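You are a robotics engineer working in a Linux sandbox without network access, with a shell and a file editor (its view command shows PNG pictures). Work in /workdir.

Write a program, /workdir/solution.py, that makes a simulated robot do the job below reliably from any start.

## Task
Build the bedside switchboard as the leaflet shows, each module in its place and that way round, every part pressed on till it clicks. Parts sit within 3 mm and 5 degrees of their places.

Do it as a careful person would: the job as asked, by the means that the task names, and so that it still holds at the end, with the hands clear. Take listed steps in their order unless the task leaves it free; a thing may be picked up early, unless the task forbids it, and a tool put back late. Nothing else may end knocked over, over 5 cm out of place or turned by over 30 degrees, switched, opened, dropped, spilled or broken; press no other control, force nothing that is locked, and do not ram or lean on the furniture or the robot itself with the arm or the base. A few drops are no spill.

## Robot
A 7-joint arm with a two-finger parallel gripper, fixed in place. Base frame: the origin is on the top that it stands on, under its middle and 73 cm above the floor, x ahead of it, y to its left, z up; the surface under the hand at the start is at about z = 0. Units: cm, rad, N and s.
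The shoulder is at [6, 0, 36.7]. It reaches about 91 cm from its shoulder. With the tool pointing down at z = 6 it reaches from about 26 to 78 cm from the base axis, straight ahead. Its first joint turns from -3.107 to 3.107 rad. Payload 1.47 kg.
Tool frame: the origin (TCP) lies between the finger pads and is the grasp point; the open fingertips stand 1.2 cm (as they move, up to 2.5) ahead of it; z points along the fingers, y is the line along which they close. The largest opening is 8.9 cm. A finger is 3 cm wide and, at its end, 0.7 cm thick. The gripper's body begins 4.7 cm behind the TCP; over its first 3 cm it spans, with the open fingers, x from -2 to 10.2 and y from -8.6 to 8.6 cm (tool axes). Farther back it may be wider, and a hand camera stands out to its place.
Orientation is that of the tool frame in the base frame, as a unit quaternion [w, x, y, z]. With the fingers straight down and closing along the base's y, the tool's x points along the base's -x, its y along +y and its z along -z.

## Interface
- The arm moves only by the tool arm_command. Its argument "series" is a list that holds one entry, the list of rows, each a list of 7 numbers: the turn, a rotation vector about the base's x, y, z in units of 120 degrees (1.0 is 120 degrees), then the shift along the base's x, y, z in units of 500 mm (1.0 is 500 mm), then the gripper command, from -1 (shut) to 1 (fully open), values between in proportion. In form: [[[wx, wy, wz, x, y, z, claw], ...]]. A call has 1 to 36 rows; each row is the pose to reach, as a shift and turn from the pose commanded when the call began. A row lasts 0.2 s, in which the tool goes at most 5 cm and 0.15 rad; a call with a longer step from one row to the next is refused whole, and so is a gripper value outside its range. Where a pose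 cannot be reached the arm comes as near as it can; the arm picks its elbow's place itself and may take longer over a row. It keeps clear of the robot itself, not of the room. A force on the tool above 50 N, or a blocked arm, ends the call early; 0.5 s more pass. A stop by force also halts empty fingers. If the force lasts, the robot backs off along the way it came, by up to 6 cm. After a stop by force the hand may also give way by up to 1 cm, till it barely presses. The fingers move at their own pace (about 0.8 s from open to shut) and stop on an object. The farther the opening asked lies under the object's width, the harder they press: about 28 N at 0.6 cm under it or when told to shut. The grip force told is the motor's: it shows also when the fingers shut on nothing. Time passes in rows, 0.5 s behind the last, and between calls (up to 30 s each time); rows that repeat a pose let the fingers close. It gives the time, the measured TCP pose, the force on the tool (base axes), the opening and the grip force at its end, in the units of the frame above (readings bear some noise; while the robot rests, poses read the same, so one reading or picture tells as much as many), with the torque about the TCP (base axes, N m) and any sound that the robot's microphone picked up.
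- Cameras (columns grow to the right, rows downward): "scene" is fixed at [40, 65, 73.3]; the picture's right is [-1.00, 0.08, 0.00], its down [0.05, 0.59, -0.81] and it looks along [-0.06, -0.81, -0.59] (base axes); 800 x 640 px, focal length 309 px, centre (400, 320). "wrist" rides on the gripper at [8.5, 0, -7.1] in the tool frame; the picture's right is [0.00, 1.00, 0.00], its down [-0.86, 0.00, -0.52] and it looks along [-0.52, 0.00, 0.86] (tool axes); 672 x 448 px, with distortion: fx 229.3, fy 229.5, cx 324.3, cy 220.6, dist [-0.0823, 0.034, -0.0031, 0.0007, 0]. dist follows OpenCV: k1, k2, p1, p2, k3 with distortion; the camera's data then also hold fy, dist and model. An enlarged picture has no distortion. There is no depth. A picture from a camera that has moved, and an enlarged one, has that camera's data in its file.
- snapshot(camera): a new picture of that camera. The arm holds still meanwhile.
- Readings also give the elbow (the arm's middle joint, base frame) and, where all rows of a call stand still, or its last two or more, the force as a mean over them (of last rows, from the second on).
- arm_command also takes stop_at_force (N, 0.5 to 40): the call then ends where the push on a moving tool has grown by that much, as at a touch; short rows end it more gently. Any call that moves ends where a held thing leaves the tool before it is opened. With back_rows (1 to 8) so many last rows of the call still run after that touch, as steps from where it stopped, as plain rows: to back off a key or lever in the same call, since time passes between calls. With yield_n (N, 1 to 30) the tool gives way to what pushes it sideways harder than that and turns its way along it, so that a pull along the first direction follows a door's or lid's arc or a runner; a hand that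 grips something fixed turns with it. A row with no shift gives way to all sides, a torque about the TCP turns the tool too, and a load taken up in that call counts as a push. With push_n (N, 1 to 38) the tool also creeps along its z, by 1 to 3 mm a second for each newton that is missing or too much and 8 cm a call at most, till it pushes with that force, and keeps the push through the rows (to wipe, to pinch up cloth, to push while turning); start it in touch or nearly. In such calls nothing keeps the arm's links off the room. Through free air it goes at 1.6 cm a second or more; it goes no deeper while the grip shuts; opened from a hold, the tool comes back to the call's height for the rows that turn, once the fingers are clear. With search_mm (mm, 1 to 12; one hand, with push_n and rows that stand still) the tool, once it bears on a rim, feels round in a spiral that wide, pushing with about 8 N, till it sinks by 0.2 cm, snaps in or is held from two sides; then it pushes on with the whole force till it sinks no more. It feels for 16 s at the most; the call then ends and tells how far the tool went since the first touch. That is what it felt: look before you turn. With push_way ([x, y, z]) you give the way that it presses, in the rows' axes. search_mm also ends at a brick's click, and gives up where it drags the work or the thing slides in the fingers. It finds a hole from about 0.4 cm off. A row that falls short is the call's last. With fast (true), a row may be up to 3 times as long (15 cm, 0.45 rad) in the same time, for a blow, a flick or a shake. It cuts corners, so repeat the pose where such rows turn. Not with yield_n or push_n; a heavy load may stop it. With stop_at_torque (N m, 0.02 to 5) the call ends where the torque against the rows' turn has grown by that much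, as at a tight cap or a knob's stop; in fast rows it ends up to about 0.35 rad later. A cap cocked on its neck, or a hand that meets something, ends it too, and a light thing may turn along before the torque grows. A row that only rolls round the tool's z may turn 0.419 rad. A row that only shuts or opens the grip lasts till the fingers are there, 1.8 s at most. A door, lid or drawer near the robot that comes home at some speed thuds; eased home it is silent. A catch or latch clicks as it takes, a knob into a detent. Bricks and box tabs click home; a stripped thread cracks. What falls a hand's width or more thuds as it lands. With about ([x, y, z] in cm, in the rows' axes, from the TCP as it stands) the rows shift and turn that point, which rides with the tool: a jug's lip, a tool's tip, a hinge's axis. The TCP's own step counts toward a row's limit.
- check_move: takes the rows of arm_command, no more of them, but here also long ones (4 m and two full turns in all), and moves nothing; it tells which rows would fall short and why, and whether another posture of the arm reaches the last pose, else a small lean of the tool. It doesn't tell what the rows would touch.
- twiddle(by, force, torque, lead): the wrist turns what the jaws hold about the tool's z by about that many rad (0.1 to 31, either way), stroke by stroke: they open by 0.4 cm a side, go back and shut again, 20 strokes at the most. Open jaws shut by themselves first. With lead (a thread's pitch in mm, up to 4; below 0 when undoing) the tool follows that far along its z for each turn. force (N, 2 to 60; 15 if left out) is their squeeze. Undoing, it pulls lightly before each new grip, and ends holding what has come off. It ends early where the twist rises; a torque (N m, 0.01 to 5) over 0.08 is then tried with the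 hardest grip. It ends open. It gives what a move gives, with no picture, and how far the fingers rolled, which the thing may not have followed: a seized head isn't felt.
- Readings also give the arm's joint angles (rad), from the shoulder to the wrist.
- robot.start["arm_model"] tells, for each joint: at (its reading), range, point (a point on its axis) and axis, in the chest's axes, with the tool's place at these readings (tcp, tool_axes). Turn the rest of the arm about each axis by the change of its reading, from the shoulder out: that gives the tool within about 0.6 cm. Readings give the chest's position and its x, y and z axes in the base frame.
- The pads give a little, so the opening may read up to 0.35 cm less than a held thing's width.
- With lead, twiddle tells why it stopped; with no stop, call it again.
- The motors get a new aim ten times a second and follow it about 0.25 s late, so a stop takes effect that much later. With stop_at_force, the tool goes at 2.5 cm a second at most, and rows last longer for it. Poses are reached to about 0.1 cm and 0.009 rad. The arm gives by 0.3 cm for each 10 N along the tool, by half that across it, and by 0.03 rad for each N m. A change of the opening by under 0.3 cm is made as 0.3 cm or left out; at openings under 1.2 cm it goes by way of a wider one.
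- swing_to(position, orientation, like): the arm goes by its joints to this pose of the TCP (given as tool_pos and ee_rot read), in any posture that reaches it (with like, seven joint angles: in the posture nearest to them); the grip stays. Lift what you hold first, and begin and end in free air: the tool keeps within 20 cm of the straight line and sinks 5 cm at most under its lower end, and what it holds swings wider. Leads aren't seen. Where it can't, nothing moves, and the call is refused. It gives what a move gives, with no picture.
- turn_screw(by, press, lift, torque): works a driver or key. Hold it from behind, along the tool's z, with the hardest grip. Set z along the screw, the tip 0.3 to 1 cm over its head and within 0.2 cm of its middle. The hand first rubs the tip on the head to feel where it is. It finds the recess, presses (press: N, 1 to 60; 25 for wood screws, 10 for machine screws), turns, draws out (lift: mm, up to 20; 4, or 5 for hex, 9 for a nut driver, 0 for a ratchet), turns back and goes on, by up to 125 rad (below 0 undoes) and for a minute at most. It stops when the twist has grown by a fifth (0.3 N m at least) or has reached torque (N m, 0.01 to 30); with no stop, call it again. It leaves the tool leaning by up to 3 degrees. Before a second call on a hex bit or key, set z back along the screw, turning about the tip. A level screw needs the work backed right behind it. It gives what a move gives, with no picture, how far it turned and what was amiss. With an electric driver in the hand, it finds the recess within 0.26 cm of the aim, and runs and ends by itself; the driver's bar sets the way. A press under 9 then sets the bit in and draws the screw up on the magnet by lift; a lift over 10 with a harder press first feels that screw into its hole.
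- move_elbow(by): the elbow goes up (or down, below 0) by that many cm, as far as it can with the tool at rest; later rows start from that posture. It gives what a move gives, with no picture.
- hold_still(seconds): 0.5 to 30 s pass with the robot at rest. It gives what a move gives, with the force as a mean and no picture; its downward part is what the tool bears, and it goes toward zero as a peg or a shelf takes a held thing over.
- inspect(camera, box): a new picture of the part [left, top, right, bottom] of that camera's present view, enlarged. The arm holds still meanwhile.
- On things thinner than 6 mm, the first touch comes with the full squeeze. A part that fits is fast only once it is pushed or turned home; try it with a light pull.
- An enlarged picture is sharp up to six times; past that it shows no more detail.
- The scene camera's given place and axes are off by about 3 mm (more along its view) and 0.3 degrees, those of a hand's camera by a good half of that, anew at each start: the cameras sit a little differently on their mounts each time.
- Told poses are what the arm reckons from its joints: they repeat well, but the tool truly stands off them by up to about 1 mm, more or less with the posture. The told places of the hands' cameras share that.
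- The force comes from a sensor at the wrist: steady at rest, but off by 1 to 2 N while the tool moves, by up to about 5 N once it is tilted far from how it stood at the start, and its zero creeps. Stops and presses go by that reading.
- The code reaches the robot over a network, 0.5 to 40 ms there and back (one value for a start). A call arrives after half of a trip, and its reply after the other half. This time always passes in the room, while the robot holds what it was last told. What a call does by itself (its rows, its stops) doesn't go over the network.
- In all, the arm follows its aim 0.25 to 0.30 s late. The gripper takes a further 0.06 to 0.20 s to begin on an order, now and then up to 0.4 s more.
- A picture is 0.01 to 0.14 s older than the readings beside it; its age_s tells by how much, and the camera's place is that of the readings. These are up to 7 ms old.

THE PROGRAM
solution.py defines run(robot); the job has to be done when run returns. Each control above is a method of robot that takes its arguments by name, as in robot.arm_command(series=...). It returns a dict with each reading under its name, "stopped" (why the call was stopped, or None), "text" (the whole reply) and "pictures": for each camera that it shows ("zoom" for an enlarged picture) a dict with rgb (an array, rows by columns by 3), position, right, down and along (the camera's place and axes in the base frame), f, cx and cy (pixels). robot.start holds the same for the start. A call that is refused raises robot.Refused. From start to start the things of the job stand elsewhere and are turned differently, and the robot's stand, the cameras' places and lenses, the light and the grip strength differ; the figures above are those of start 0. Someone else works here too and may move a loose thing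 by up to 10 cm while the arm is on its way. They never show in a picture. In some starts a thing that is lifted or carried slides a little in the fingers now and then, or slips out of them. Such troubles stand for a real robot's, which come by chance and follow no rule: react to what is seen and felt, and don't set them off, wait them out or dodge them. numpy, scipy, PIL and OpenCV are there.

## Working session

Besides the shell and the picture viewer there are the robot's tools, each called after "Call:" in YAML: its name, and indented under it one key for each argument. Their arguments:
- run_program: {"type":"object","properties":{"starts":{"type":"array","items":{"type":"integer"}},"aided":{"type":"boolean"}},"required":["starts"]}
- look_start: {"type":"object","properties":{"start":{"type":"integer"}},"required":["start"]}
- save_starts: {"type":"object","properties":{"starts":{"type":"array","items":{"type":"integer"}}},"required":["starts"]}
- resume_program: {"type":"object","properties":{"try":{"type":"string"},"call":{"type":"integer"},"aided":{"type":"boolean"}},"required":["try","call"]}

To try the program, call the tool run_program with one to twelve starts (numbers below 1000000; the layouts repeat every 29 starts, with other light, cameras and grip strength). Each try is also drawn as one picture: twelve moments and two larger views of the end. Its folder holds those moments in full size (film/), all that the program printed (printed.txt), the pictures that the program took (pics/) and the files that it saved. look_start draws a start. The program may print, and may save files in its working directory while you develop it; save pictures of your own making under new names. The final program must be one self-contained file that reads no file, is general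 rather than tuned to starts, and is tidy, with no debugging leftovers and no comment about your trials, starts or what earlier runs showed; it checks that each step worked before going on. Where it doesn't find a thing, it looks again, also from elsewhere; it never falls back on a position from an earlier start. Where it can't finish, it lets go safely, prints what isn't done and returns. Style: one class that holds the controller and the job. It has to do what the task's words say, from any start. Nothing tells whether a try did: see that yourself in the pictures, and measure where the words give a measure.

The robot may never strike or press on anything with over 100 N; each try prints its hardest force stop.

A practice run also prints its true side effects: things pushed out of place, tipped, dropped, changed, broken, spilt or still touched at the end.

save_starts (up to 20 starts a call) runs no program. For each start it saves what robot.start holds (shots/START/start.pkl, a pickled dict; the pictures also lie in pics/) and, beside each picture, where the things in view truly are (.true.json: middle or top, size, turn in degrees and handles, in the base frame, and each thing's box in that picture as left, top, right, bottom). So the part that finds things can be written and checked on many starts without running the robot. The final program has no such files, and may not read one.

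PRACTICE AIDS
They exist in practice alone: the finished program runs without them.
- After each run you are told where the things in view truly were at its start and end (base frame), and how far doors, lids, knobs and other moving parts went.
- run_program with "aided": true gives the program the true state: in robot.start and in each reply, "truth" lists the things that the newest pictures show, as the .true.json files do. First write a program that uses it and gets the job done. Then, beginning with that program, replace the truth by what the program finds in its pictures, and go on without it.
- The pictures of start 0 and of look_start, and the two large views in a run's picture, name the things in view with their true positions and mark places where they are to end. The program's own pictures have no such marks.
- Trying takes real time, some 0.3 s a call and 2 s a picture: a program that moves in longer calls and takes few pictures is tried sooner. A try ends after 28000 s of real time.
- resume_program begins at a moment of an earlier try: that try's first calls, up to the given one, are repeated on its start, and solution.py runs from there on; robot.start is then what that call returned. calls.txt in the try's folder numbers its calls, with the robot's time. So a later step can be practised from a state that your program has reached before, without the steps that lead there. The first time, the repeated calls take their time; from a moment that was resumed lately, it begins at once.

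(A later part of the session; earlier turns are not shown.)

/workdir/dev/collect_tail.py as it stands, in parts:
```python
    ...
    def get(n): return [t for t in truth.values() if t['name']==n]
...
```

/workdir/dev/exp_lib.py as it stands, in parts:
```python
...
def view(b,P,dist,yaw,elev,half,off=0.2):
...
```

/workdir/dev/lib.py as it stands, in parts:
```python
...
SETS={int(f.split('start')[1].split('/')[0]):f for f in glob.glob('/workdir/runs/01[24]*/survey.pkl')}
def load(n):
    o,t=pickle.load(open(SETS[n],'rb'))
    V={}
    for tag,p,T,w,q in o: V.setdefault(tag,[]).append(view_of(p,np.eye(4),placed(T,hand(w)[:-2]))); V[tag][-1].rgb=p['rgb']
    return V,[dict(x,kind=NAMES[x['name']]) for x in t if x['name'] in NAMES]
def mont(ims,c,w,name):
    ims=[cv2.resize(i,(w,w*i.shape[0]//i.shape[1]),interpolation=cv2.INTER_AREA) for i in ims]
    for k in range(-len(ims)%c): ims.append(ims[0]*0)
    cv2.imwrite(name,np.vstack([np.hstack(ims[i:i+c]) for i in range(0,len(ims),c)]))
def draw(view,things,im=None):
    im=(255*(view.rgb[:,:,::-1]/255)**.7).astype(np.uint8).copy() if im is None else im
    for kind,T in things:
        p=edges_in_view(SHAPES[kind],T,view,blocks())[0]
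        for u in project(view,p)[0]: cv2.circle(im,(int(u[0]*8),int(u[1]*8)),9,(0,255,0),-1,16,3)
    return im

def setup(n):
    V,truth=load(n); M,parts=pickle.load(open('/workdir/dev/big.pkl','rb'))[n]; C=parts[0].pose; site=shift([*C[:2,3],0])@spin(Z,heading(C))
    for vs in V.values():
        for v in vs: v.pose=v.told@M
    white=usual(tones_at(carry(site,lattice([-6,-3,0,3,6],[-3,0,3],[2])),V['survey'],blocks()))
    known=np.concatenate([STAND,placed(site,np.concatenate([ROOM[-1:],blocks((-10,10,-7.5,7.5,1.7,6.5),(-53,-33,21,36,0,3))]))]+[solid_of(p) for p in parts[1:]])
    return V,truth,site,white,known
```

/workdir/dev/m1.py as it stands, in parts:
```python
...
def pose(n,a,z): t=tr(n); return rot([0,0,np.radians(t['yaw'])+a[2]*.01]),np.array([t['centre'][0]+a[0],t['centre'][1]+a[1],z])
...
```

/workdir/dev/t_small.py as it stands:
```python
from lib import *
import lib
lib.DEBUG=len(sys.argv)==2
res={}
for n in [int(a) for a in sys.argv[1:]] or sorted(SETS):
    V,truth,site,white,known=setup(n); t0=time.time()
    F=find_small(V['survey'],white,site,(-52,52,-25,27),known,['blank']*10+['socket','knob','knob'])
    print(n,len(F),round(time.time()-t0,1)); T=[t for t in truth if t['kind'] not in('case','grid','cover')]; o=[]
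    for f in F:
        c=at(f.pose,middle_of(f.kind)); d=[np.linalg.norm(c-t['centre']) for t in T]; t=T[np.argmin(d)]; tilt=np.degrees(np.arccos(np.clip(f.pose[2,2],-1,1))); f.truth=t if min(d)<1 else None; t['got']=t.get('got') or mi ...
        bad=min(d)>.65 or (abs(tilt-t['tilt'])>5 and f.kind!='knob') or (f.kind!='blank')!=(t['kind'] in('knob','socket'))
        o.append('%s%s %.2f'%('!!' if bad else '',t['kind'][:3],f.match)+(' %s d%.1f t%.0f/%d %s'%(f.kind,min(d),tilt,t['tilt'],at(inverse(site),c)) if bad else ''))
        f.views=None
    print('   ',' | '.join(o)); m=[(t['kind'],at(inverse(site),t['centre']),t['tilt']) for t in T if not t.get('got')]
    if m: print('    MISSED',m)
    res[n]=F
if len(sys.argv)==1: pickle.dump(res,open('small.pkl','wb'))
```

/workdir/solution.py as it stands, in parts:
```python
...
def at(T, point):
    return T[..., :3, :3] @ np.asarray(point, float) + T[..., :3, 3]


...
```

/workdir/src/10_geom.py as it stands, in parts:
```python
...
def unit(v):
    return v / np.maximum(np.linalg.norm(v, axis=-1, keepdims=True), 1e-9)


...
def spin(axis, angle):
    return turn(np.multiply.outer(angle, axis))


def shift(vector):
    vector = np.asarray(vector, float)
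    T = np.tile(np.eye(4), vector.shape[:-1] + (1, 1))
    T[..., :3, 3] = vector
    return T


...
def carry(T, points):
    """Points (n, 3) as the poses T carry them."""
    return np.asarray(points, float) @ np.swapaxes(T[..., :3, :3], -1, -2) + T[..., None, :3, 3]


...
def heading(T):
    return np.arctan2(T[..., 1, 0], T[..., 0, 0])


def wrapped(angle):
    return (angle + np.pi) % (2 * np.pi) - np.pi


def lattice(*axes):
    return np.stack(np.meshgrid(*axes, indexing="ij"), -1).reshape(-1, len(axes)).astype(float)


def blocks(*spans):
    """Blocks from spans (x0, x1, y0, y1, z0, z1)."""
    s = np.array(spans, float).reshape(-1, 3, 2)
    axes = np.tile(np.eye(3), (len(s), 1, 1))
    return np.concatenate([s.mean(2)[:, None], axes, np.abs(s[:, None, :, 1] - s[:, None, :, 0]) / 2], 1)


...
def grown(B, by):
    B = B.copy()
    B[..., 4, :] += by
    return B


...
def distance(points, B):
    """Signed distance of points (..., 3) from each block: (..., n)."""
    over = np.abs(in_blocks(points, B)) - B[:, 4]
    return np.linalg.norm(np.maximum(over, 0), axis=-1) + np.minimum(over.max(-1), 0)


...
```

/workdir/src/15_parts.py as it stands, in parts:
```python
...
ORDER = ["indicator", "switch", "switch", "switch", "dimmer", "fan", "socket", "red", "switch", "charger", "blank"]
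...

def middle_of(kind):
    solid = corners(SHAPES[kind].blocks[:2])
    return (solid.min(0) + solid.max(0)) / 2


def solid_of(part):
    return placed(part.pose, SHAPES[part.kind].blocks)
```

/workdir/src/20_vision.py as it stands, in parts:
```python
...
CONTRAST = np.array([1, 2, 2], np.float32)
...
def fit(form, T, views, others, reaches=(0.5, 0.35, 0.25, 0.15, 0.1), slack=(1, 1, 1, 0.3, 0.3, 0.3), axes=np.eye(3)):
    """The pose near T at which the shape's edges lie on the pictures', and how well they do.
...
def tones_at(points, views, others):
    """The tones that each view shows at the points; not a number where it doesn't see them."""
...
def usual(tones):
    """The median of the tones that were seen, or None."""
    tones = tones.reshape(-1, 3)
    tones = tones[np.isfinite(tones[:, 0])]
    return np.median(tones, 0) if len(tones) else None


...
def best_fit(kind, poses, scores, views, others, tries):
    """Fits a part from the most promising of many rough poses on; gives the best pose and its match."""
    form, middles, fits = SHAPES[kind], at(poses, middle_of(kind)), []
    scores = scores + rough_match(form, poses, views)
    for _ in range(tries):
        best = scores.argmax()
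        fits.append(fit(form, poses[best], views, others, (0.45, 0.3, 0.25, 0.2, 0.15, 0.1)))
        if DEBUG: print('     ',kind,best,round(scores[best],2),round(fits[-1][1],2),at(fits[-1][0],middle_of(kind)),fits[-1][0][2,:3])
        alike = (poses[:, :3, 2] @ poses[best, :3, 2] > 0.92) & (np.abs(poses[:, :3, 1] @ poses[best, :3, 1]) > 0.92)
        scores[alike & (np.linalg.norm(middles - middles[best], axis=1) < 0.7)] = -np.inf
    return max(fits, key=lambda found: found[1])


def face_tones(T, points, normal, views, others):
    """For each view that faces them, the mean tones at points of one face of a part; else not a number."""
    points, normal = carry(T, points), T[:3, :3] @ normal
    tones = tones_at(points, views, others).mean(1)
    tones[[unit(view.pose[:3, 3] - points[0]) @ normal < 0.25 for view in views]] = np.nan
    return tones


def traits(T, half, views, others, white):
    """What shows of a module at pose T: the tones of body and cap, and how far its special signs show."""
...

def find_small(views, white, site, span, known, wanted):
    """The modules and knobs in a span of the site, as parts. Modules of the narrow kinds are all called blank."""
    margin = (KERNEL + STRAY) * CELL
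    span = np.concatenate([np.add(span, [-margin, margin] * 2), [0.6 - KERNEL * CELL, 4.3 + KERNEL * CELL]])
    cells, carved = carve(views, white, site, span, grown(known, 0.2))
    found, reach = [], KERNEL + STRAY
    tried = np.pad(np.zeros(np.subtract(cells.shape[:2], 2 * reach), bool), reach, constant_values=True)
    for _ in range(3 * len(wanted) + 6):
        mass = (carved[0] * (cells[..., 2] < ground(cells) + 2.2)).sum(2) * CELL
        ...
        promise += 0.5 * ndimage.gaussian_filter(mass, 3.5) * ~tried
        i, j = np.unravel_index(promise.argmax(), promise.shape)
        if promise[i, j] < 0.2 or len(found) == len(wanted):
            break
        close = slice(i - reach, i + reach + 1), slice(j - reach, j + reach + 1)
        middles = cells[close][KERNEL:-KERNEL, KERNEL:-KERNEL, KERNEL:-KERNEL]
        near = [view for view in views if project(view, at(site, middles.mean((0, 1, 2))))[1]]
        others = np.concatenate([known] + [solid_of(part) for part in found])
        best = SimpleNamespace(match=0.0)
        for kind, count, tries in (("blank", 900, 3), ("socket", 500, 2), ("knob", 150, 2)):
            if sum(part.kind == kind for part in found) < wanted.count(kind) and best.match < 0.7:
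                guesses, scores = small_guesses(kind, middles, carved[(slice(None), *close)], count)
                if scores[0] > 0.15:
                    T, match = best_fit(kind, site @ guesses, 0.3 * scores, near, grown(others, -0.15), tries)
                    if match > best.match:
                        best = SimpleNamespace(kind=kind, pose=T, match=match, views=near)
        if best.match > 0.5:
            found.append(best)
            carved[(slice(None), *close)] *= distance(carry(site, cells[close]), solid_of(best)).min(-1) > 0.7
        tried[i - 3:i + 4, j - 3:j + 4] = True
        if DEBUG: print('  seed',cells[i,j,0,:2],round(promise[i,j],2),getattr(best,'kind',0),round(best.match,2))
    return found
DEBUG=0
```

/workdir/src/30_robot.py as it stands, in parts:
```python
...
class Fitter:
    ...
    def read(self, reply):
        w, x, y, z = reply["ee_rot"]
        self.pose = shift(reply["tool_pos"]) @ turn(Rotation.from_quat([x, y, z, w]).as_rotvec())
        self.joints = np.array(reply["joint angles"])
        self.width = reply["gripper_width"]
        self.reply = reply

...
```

```bash
cd /workdir; python3 - <<'E'
s=open('src/20_vision.py').read()
s=s.replace(" < wanted.count(kind) and best.match < 0.7:"," < wanted.count(kind):")
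s=s.replace("    return max(fits, key=lambda found: found[1])","    return fit(form, max(fits, key=lambda found: found[1])[0], views, others, (0.4, 0.3, 0.2, 0.15, 0.1, 0.1))")
open('src/20_vision.py','w').write(s)
E
cd dev; timeout 550 python3 t_small.py 2>&1 | cut -c1-420
```

```text
0 13 17.2
    swi 0.83 | ind 0.87 | swi 0.81 | swi 0.85 | fan 0.80 | cha 0.88 | dim 0.86 | red 0.77 | swi 0.76 | soc 0.81 | kno 0.75 | kno 0.83 | bla 0.87
3 13 10.6
    swi 0.81 | swi 0.78 | red 0.80 | fan 0.83 | soc 0.81 | cha 0.87 | swi 0.84 | ind 0.73 | swi 0.83 | bla 0.87 | dim 0.83 | kno 0.77 | kno 0.77
4 13 13.3
    !!swi 0.72 blank d0.3 t82/87 [-31.03  11.11   2.64] | fan 0.69 | cha 0.70 | red 0.79 | ind 0.74 | !!swi 0.66 blank d0.2 t82/87 [14.01 12.82  2.74] | bla 0.70 | dim 0.70 | swi 0.67 | soc 0.74 | kno 0.74 | kno 0.73 | swi 0.68
5 13 15.0
    !!swi 0.73 blank d0.2 t81/87 [43.81 17.34  1.02] | swi 0.72 | fan 0.73 | ind 0.64 | !!dim 0.77 blank d0.7 t87/87 [-16.38  -4.25   2.69] | red 0.71 | !!bla 0.75 blank d0.1 t82/87 [ 1.72 13.59  2.69] | cha 0.79 | swi 0.72 | soc 0.75 | kno 0.72 | kno 0.75 | swi 0.73
7 13 9.3
    red 0.85 | ind 0.75 | swi 0.78 | fan 0.79 | swi 0.82 | dim 0.89 | swi 0.78 | bla 0.81 | soc 0.81 | swi 0.84 | cha 0.79 | kno 0.78 | kno 0.79
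8 13 11.6
    swi 0.82 | fan 0.82 | dim 0.84 | swi 0.76 | ind 0.77 | red 0.81 | swi 0.77 | soc 0.86 | bla 0.83 | swi 0.83 | kno 0.80 | kno 0.74 | cha 0.86
9 13 15.0
    swi 0.79 | swi 0.76 | ind 0.76 | dim 0.70 | red 0.72 | swi 0.72 | soc 0.83 | fan 0.70 | kno 0.61 | bla 0.72 | kno 0.77 | swi 0.73 | cha 0.78
10 13 11.6
    swi 0.76 | !!ind 0.79 blank d0.2 t81/87 [-35.25   9.03   2.67] | fan 0.73 | swi 0.72 | swi 0.74 | dim 0.75 | red 0.63 | cha 0.77 | swi 0.76 | bla 0.73 | soc 0.77 | kno 0.77 | kno 0.72
12 13 12.9
    ind 0.79 | fan 0.83 | dim 0.84 | swi 0.77 | swi 0.77 | swi 0.80 | red 0.77 | bla 0.82 | soc 0.82 | cha 0.81 | kno 0.74 | kno 0.76 | swi 0.79
13 13 11.6
    swi 0.64 | swi 0.73 | red 0.68 | dim 0.81 | fan 0.81 | ind 0.66 | swi 0.74 | bla 0.82 | soc 0.76 | cha 0.76 | kno 0.65 | kno 0.75 | swi 0.81
16 13 13.2
    fan 0.76 | ind 0.79 | dim 0.79 | swi 0.77 | swi 0.78 | cha 0.78 | red 0.80 | swi 0.58 | soc 0.81 | kno 0.61 | kno 0.77 | bla 0.83 | swi 0.76
19 13 12.7
    cha 0.81 | swi 0.76 | ind 0.88 | swi 0.85 | dim 0.77 | swi 0.66 | fan 0.72 | red 0.73 | bla 0.77 | soc 0.81 | kno 0.73 | kno 0.77 | swi 0.80
```

```bash
cd /workdir/dev; cat > t_id.py <<'E'
from lib import *
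R=pickle.load(open('small.pkl','rb')); rows={}
for n,F in R.items():
    V,truth,site,white,known=setup(n)
    for f in F:
        if f.kind=='knob': continue
        others=np.concatenate([known]+[solid_of(g) for g in F if g is not f])
        t=traits(f.pose,2.25 if f.kind=='socket' else 1.1,V['survey'],grown(others,-.1),white)
        rows.setdefault(f.truth['kind'],[]).append((n,f.truth['tilt'],t))
fm=lambda v:'      --         ' if v is None else '%5.2f %5.2f %5.2f'%tuple(v)
for k,r in rows.items():
    print(k)
    for n,tilt,t in r[:12]: print('  %2d %3d'%(n,tilt),'cap',fm(t.cap),'| step',fm(t.step),'| top',fm(t.top),'| dot %.2f'%(t.dot[0] if t.dot is not None else 9))
E
python3 t_id.py
```

```text
switch
   0  92 cap -0.25  0.01  0.02 | step  1.18  0.02  0.03 | top -0.48  0.02  0.03 | dot 0.23
   0  87 cap -0.31  0.00  0.01 | step  1.14  0.02  0.04 | top -0.74  0.05  0.07 | dot 0.41
   0  87 cap -0.05  0.00 -0.00 | step  1.07  0.02  0.05 | top -0.73  0.12  0.15 | dot 9.00
   0  87 cap -0.11  0.01  0.00 | step  1.08  0.02  0.05 | top -0.72  0.10  0.16 | dot 0.48
   3  87 cap -0.04  0.00  0.00 | step  1.07  0.02  0.04 | top -0.62  0.05  0.07 | dot 0.62
   3  87 cap -0.12  0.00  0.01 | step  1.03  0.01  0.04 | top -0.49  0.05  0.06 | dot 0.54
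   3  87 cap -0.09  0.01  0.01 | step  1.08  0.00  0.01 | top -0.47  0.06  0.05 | dot 0.31
   3   0 cap -0.59  0.04  0.05 | step  1.27 -0.02 -0.01 | top  0.01  0.00 -0.00 | dot 0.42
   4  87 cap -0.33  0.00  0.02 | step  1.02  0.02  0.05 | top -1.01  0.08  0.14 | dot 0.19
   4  87 cap -0.19  0.01  0.01 | step  1.08  0.02  0.03 | top -0.65  0.08  0.10 | dot 0.41
   4 180 cap -1.23  0.04  0.06 | step  0.84  0.01  0.02 | top       --          | dot 0.29
   4   0 cap -0.67  0.05  0.08 | step  1.28 -0.04 -0.09 | top -0.14  0.00  0.01 | dot 9.00
indicator
   0  87 cap -0.18  0.00  0.00 | step  1.07  0.02  0.04 | top -1.49  0.59  0.66 | dot 0.42
   3  83 cap -0.20  0.01  0.03 | step  1.18  0.01  0.03 | top -1.03  0.67  0.87 | dot 0.18
   4  88 cap -0.30  0.02  0.02 | step  1.17  0.01  0.02 | top -1.23  0.72  1.04 | dot 0.17
   5  87 cap -0.07  0.00  0.00 | step  1.13  0.01  0.03 | top -1.07  0.65  0.80 | dot 0.22
   7  87 cap -0.14  0.00  0.01 | step  1.06  0.01  0.03 | top -1.22  0.69  0.98 | dot 0.34
   8  87 cap -0.07  0.00  0.00 | step  1.11  0.02  0.04 | top -0.94  0.63  0.78 | dot 0.31
   9 107 cap -0.08  0.01  0.01 | step  1.13  0.02  0.04 | top       --          | dot 0.25
  10  87 cap -0.07  0.00  0.00 | step  1.03  0.03  0.05 | top -1.22  0.52  0.53 | dot 0.32
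  12  87 cap -0.15  0.00  0.01 | step  1.07  0.02  0.05 | top -1.49  0.67  0.86 | dot 0.43
  13  87 cap -0.07  0.00  0.00 | step  1.17  0.01  0.03 | top -1.26  0.66  0.81 | dot 0.51
  16  87 cap -0.15  0.01  0.00 | step  0.92  0.01  0.04 | top       --          | dot 0.17
  19  87 cap -0.28  0.00  0.00 | step  1.11  0.02  0.05 | top -1.49  0.63  0.79 | dot 0.42
fan
   0  87 cap -1.06 -0.30 -0.37 | step  0.34 -0.29 -0.36 | top       --          | dot 0.57
   3  87 cap -0.82 -0.28 -0.37 | step  0.32 -0.27 -0.36 | top -1.37  0.10 -0.00 | dot 0.50
   4  87 cap -1.26 -0.08 -0.16 | step  0.30 -0.30 -0.37 | top -1.17 -0.24 -0.33 | dot 0.32
   5  87 cap -0.86 -0.38 -0.40 | step  0.31 -0.36 -0.38 | top -1.26 -0.17 -0.30 | dot 0.04
   7  87 cap -1.03 -0.14 -0.22 | step  0.39 -0.21 -0.37 | top -1.19 -0.23 -0.33 | dot 0.61
   8  87 cap -0.82 -0.23 -0.32 | step  0.37 -0.20 -0.38 | top -1.46 -0.09 -0.16 | dot 0.52
   9   0 cap -1.21 -0.08 -0.18 | step  0.57 -0.22 -0.40 | top -0.71 -0.40 -0.42 | dot 0.36
  10  87 cap -0.87 -0.43 -0.42 | step  0.34 -0.40 -0.39 | top -1.28  0.03 -0.05 | dot 0.32
  12  87 cap -0.80 -0.41 -0.43 | step  0.30 -0.38 -0.38 | top -1.48 -0.10 -0.17 | dot 9.00
  13  87 cap -0.76 -0.38 -0.41 | step  0.31 -0.37 -0.37 | top -1.81 -0.05 -0.12 | dot 9.00
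  16  87 cap -0.87 -0.39 -0.41 | step  0.33 -0.36 -0.39 | top -1.17 -0.19 -0.30 | dot 0.29
  19  87 cap -0.98 -0.42 -0.43 | step  0.35 -0.40 -0.39 | top -1.67 -0.02 -0.11 | dot 0.35
charger
   0  87 cap -1.71 -0.01 -0.02 | step -0.19  0.02  0.03 | top -1.42  0.18  0.26 | dot 0.43
   3  87 cap -1.75 -0.00 -0.00 | step -0.45  0.02  0.03 | top -1.29  0.17  0.26 | dot 0.24
   4  87 cap -1.79 -0.01 -0.01 | step -0.45  0.01  0.02 | top -1.69  0.17  0.28 | dot 0.13
   5  87 cap -1.62  0.01 -0.02 | step -0.06  0.01  0.02 | top -1.10  0.18  0.28 | dot 0.33
   7  97 cap -1.97 -0.01 -0.02 | step -0.32  0.01  0.02 | top -2.36  0.15  0.19 | dot 0.60
   8   0 cap -1.86  0.11  0.16 | step -0.04  0.03  0.07 | top -0.88 -0.00 -0.00 | dot 0.49
   9   0 cap -1.80  0.15  0.23 | step -0.01  0.02  0.07 | top -1.03 -0.00 -0.00 | dot 0.37
  10 109 cap -1.81  0.05  0.09 | step -0.32  0.01  0.03 | top       --          | dot 0.37
  12   0 cap -1.93  0.05  0.05 | step -0.26  0.04  0.05 | top -1.21  0.01 -0.00 | dot 0.25
  13   0 cap -1.69  0.08  0.11 | step -0.10  0.04  0.05 | top -1.22  0.00 -0.00 | dot 0.27
  16  83 cap -1.75  0.03  0.02 | step -0.32  0.03  0.03 | top -1.34  0.10  0.14 | dot 0.23
  19  92 cap -1.80  0.03  0.02 | step -0.33  0.04  0.07 | top       --          | dot 0.21
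dimmer
   0  87 cap -0.73 -0.01 -0.05 | step  0.60  0.01 -0.01 | top -1.54  0.10  0.14 | dot 0.40
   3   0 cap -1.07  0.05  0.03 | step  0.77 -0.03 -0.09 | top -0.44 -0.01 -0.04 | dot 9.00
   4  87 cap -0.61 -0.01 -0.04 | step  0.58  0.01 -0.01 | top -1.41  0.09  0.13 | dot 0.01
   5  87 cap -0.69 -0.01 -0.04 | step  0.51  0.00 -0.01 | top -1.34  0.14  0.20 | dot 0.24
   7  87 cap -0.51 -0.01 -0.04 | step  0.59  0.00 -0.01 | top -1.35  0.11  0.13 | dot 0.56
   8  87 cap -0.50 -0.02 -0.05 | step  0.67 -0.00 -0.02 | top -0.97  0.05  0.02 | dot 0.65
   9  87 cap -0.33 -0.01 -0.05 | step  0.63  0.00 -0.01 | top -1.30  0.15  0.22 | dot 0.40
  10  87 cap -0.67 -0.01 -0.05 | step  0.59  0.01 -0.01 | top -1.42  0.08  0.08 | dot -0.01
  12  87 cap -0.66 -0.01 -0.04 | step  0.54  0.00 -0.00 | top -1.14  0.13  0.15 | dot 0.30
  13  87 cap -0.68 -0.01 -0.04 | step  0.62 -0.00 -0.01 | top -1.18  0.08  0.07 | dot 0.51
  16  87 cap -0.47 -0.01 -0.05 | step  0.61 -0.00 -0.01 | top       --          | dot 0.54
  19  87 cap -0.76 -0.01 -0.05 | step  0.62  0.00 -0.01 | top -1.06  0.06  0.04 | dot 0.49
red
   0 102 cap -1.25  1.17  0.14 | step  0.17  1.16  0.14 | top       --          | dot 0.13
   3  87 cap -1.11  1.05  0.09 | step  0.18  1.02  0.11 | top -1.46  1.07  0.29 | dot 0.38
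   4  87 cap -1.35  0.91  0.10 | step  0.13  0.93  0.10 | top -1.54  0.81  0.33 | dot 0.22
   5  87 cap -1.24  1.10  0.11 | step  0.11  1.12  0.14 | top -1.17  0.76  0.24 | dot 0.30
   7  87 cap -1.15  1.17  0.11 | step  0.15  1.18  0.13 | top -1.40  0.89  0.17 | dot 0.21
   8  87 cap -1.13  1.07  0.07 | step  0.13  1.09  0.12 | top -1.34  0.74  0.26 | dot 0.39
   9 180 cap -1.72  0.98  0.18 | step -0.04  0.93  0.17 | top       --          | dot 0.23
  10 124 cap -1.38  1.05  0.13 | step  0.17  1.05  0.13 | top       --          | dot 0.12
  12 113 cap -1.27  1.06  0.10 | step  0.19  1.07  0.13 | top       --          | dot 0.07
  13  68 cap -1.26  1.12  0.11 | step  0.20  1.13  0.13 | top -1.33  1.13  0.15 | dot 0.15
  16  87 cap -1.13  1.08  0.09 | step  0.09  1.08  0.11 | top -1.44  0.87  0.34 | dot 0.32
  19 133 cap -1.52  0.92  0.14 | step  0.21  0.84  0.14 | top       --          | dot 0.39
socket
   0   0 cap -0.74  0.07  0.08 | step  1.20 -0.04 -0.04 | top -0.48 -0.01 -0.01 | dot 0.44
   3   0 cap -0.34  0.04  0.05 | step  1.34 -0.05 -0.05 | top -0.51  0.01  0.01 | dot 0.55
   4   0 cap -0.80  0.08  0.13 | step  1.13 -0.05 -0.08 | top -0.43  0.00  0.01 | dot 0.36
   5   0 cap -0.85  0.10  0.15 | step  1.15 -0.04 -0.04 | top -0.43  0.01  0.00 | dot 0.37
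   7   0 cap -0.65  0.10  0.15 | step  1.20 -0.04 -0.05 | top -0.59  0.01  0.02 | dot 0.20
   8   0 cap -0.55  0.06  0.08 | step  1.22 -0.04 -0.06 | top -0.50 -0.00 -0.00 | dot 0.38
   9   0 cap -0.73  0.08  0.13 | step  1.19 -0.05 -0.08 | top -0.43  0.00  0.00 | dot 0.55
  10   0 cap -0.57  0.05  0.08 | step  1.14 -0.04 -0.05 | top -0.43 -0.01 -0.00 | dot 0.27
  12   0 cap -0.73  0.08  0.13 | step  1.09 -0.04 -0.04 | top -0.50 -0.00 -0.00 | dot 0.41
  13   0 cap -0.53  0.06  0.09 | step  1.29 -0.07 -0.07 | top -0.49  0.00  0.00 | dot 0.55
  16   0 cap -0.64  0.07  0.11 | step  1.16 -0.05 -0.06 | top -0.36  0.00  0.00 | dot 0.62
  19   0 cap -0.77  0.07  0.11 | step  1.23 -0.05 -0.05 | top -0.50 -0.00 -0.00 | dot 0.58
blank
   0   0 cap -0.88  0.14  0.29 | step  1.07  0.03  0.17 | top -0.18  0.06  0.18 | dot 0.47
   3  87 cap -0.29  0.07  0.20 | step  0.97  0.06  0.19 | top -0.56  0.13  0.25 | dot 0.37
   4  87 cap -0.28  0.06  0.18 | step  0.92  0.07  0.20 | top -1.26  0.16  0.36 | dot 0.32
   5  87 cap -0.22  0.06  0.20 | step  0.90  0.07  0.24 | top -1.05  0.17  0.33 | dot 0.44
   7  87 cap -0.17  0.06  0.18 | step  0.95  0.07  0.22 | top -1.10  0.18  0.37 | dot 9.00
   8   0 cap -0.73  0.12  0.27 | step  0.92 -0.00  0.10 | top -0.09  0.05  0.17 | dot 0.42
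   9   0 cap -0.80  0.14  0.30 | step  0.85 -0.03  0.06 | top -0.11  0.06  0.19 | dot 0.41
  10  87 cap -0.23  0.06  0.19 | step  0.90  0.08  0.19 | top -1.07  0.16  0.30 | dot 0.36
  12  87 cap -0.43  0.07  0.21 | step  0.94  0.07  0.19 | top -0.70  0.12  0.26 | dot 0.33
  13  87 cap -0.25  0.06  0.19 | step  0.80  0.07  0.22 | top -1.41  0.20  0.37 | dot 0.55
  16   0 cap -0.75  0.13  0.28 | step  1.01  0.01  0.11 | top -0.11  0.06  0.19 | dot 0.40
  19  87 cap -0.64  0.11  0.23 | step  0.95  0.04  0.14 | top -0.64  0.11  0.24 | dot 0.52
```

```bash
cd /workdir; python3 - <<'E'
s=open('src/20_vision.py').read()
a=s.index('def face_tones'); b=s.index('def find_small')
s=s[:a]+'''STEPS = {"switch": (1.1, 0, 0.01), "indicator": (1.1, 0, 0.01), "socket": (1.2, -0.04, -0.04), "blank": (0.92, 0.05, 0.18),
         "dimmer": (0.62, 0, -0.03), "fan": (0.35, -0.3, -0.38), "red": (0.15, 1.05, 0.12), "charger": (-0.22, 0.02, 0.04)}


def face_tones(T, points, normal, views, others):
    """For each view that faces them, the mean tones at points of one face of a part; else not a number."""
    points, normal = carry(T, points), T[:3, :3] @ normal
    tones = tones_at(points, views, others).mean(1)
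    tones[[unit(view.pose[:3, 3] - points[0]) @ normal < 0.25 for view in views]] = np.nan
    return tones


def study(part, views, others):
    """Notes a part's colours, and turns its pose the right way round where its outline doesn't tell."""
    def face(xs, ys, zs, normal, T=part.pose):
        return face_tones(T, lattice(xs, ys, zs), normal, views, others)

    def sides(x, y, zs):
        return np.array([face([s * x], [-1.4, -0.5, 0.5, 1.4], zs, s * X) for s in (-1, 1)]
                        + [face([-0.62, 0.62], [s * y], zs, s * Y) for s in (-1, 1)])

    if part.kind == "knob":
        ends = [usual(face([0], [0], [z], s * Z) - face([-0.45, 0.45], [-0.45, 0.45], [z], s * Z)) for z, s in ((1.5, 1), (0, -1))]
        if sum(s * (-end[0] - 0.4) for end, s in zip(ends, (1, -1)) if end is not None) > 0:
            part.pose = part.pose @ shift(1.5 * Z) @ spin(Y, np.pi)
    elif part.kind == "grid":
        turns = part.pose @ spin(Z, np.array([0, np.pi]))
        gaps = [[usual(np.abs(face([x], [y], [1.4], Z, T) - face([0.7 * x], [0], [1.4], Z, T)))
                 for x, y in ((-9.2, 6.7), (-4.6, -2.8), (-4.6, -4.2))] for T in turns]
        if sum(b @ CONTRAST - a @ CONTRAST for a, b in zip(*gaps) if a is not None and b is not None) > 0:
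            part.pose = turns[1]
    elif part.kind == "socket":
        turns = part.pose @ spin(Z, np.arange(4) * np.pi / 2)
        holes = [usual(face([0], [1.18], [3.3], Z, T) + 2 * face([-0.95, 0.95], [-0.85], [3.3], Z, T)) for T in turns]
        part.pose = turns[np.argmin([np.inf if tone is None else tone[0] for tone in holes])]
    elif part.kind != "cover":
        step = usual(sides(1.1, 2.25, [2.75]) - sides(1.0, 2.0, [0.6, 1.4]))
        top = usual(face([-0.3, 0.3], [-1.1, 1.1], [3.4], Z))
        part.step = step if part.step is None else part.step
        part.top = part.top if top is None else top


def identify(parts, kinds, white):
    """Gives each narrow module the one of the kinds that its colours suit best."""
    costs = np.zeros((len(parts), len(kinds)))
    for (i, j), _ in np.ndenumerate(costs):
        part, kind = parts[i], kinds[j]
        if part.step is not None:
            costs[i, j] = np.linalg.norm((part.step - STEPS[kind]) * [1, 2, 2.5])
        if part.top is not None:
            costs[i, j] += 0.5 * (((part.top - white)[1:].min() > 0.33 and kind != "red") != (kind == "indicator"))
    for i, j in zip(*linear_sum_assignment(costs)):
        parts[i].kind = kinds[j]


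'''+s[b:]
s=s.replace('''        best = SimpleNamespace(match=0.0)
''','''        best = 0.5, None
''')
s=s.replace('''                    if match > best.match:
                        best = SimpleNamespace(kind=kind, pose=T, match=match, views=near)
        if best.match > 0.5:
            found.append(best)
            carved[(slice(None), *close)] *= distance(carry(site, cells[close]), solid_of(best)).min(-1) > 0.7
''','''                    best = (match, new_part(kind, T)) if match > best[0] else best
        if best[1]:
            found.append(best[1])
            best[1].match = best[0]
            carved[(slice(None), *close)] *= distance(carry(site, cells[close]), solid_of(best[1])).min(-1) > 0.7
''')
s=s.replace("        if DEBUG: print('  seed',cells[i,j,0,:2],round(promise[i,j],2),getattr(best,'kind',0),round(best.match,2))\n","")
s=s.replace("        if DEBUG: print('     ',kind,best,round(scores[best],2),round(fits[-1][1],2),at(fits[-1][0],middle_of(kind)),fits[-1][0][2,:3])\n","")
s=s.replace("DEBUG=0\n","")
open('src/20_vision.py','w').write(s)
s=open('src/15_parts.py').read()
s=s.replace('''def middle_of(kind):''','''def new_part(kind, pose):
    """A thing of the job. Its step is its cap's tones less its body's, and top the tones of its face."""
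    return SimpleNamespace(kind=kind, pose=pose, step=None, top=None)


def middle_of(kind):''')
open('src/15_parts.py','w').write(s)
E
cat > dev/t_id.py <<'E'
from lib import *
R=pickle.load(open('small.pkl','rb'))
for n,F in R.items():
    V,truth,site,white,known=setup(n); o=[]
    for f in F:
        f.step=f.top=None
        others=np.concatenate([known]+[solid_of(g) for g in F if g is not f])
        study(f,V['survey'],grown(others,-.1))
    N=[f for f in F if f.kind=='blank']; identify(N,[k for k in ORDER if k!='socket'],white)
    for f in F:
        if f.kind!=f.truth['kind']: o.append('!! %s is %s top %s'%(f.kind,f.truth['kind'],f.top))
        if f.kind=='knob': o.append('knob %.0f/%d'%(np.degrees(np.arccos(f.pose[2,2])),f.truth['tilt'])+(' y%.0f/%.0f'%(np.degrees(np.arctan2(f.pose[1,2],f.pose[0,2])),f.truth['yaw']) if 45<f.truth['tilt']<135 else ''))
        if f.kind=='socket': o.append('sock %.0f'%np.degrees(wrapped(heading(f.pose)-np.radians(f.truth['yaw']))))
    M,parts=pickle.load(open('big.pkl','rb'))[n]; g=parts[1]; t=[x for x in truth if x['kind']=='grid'][0]
    for k in range(2):
        g.pose=g.pose@spin(Z,np.pi); study(g,V['survey'],blocks()); o.append('grid %.0f'%np.degrees(wrapped(heading(g.pose)-np.radians(t['yaw']))))
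    print(n,' | '.join(o))
    R[n]=(site,parts,F)
pickle.dump(R,open('world.pkl','wb'))
E
cd dev; python3 t_id.py
```

```text
0 sock -0 | knob 6/0 | knob 2/0 | grid -0 | grid -0
3 sock -1 | knob 89/90 y-179/-88 | knob 4/0 | grid -0 | grid -0
4 sock 0 | knob 7/0 | knob 6/0 | grid -0 | grid -0
5 sock 0 | knob 2/0 | knob 98/87 y-103/-13 | grid 0 | grid 0
7 sock 0 | knob 4/0 | knob 5/0 | grid 0 | grid 0
8 sock 0 | knob 2/0 | knob 4/0 | grid 0 | grid 0
9 sock -0 | knob 97/87 y47/145 | knob 4/0 | grid -0 | grid -0
10 sock -0 | knob 7/0 | knob 4/0 | grid -0 | grid -0
12 sock -0 | knob 6/0 | knob 173/180 | grid -0 | grid -0
13 sock 0 | knob 5/0 | knob 6/0 | grid 0 | grid 0
16 sock 0 | knob 173/180 | knob 84/87 y40/-58 | grid 1 | grid 1
19 sock 0 | knob 3/0 | knob 2/0 | grid -0 | grid -0
```

```bash
cd /workdir/dev; rm -f /tmp/*.jpg; cat > v4.py <<'E'
from lib import *
ims=[]
for n in sorted(SETS):
    V,truth=load(n)
    for v in V.get('small knob',[])[:3]: ims.append(draw(v,[])[74:374,186:486])
mont(ims[:18],6,250,'/tmp/a.jpg')
E
python3 v4.py; df -h /workdir | tail -1
```

```text
/dev/vda        252G  2.1G   80G   3% /
```

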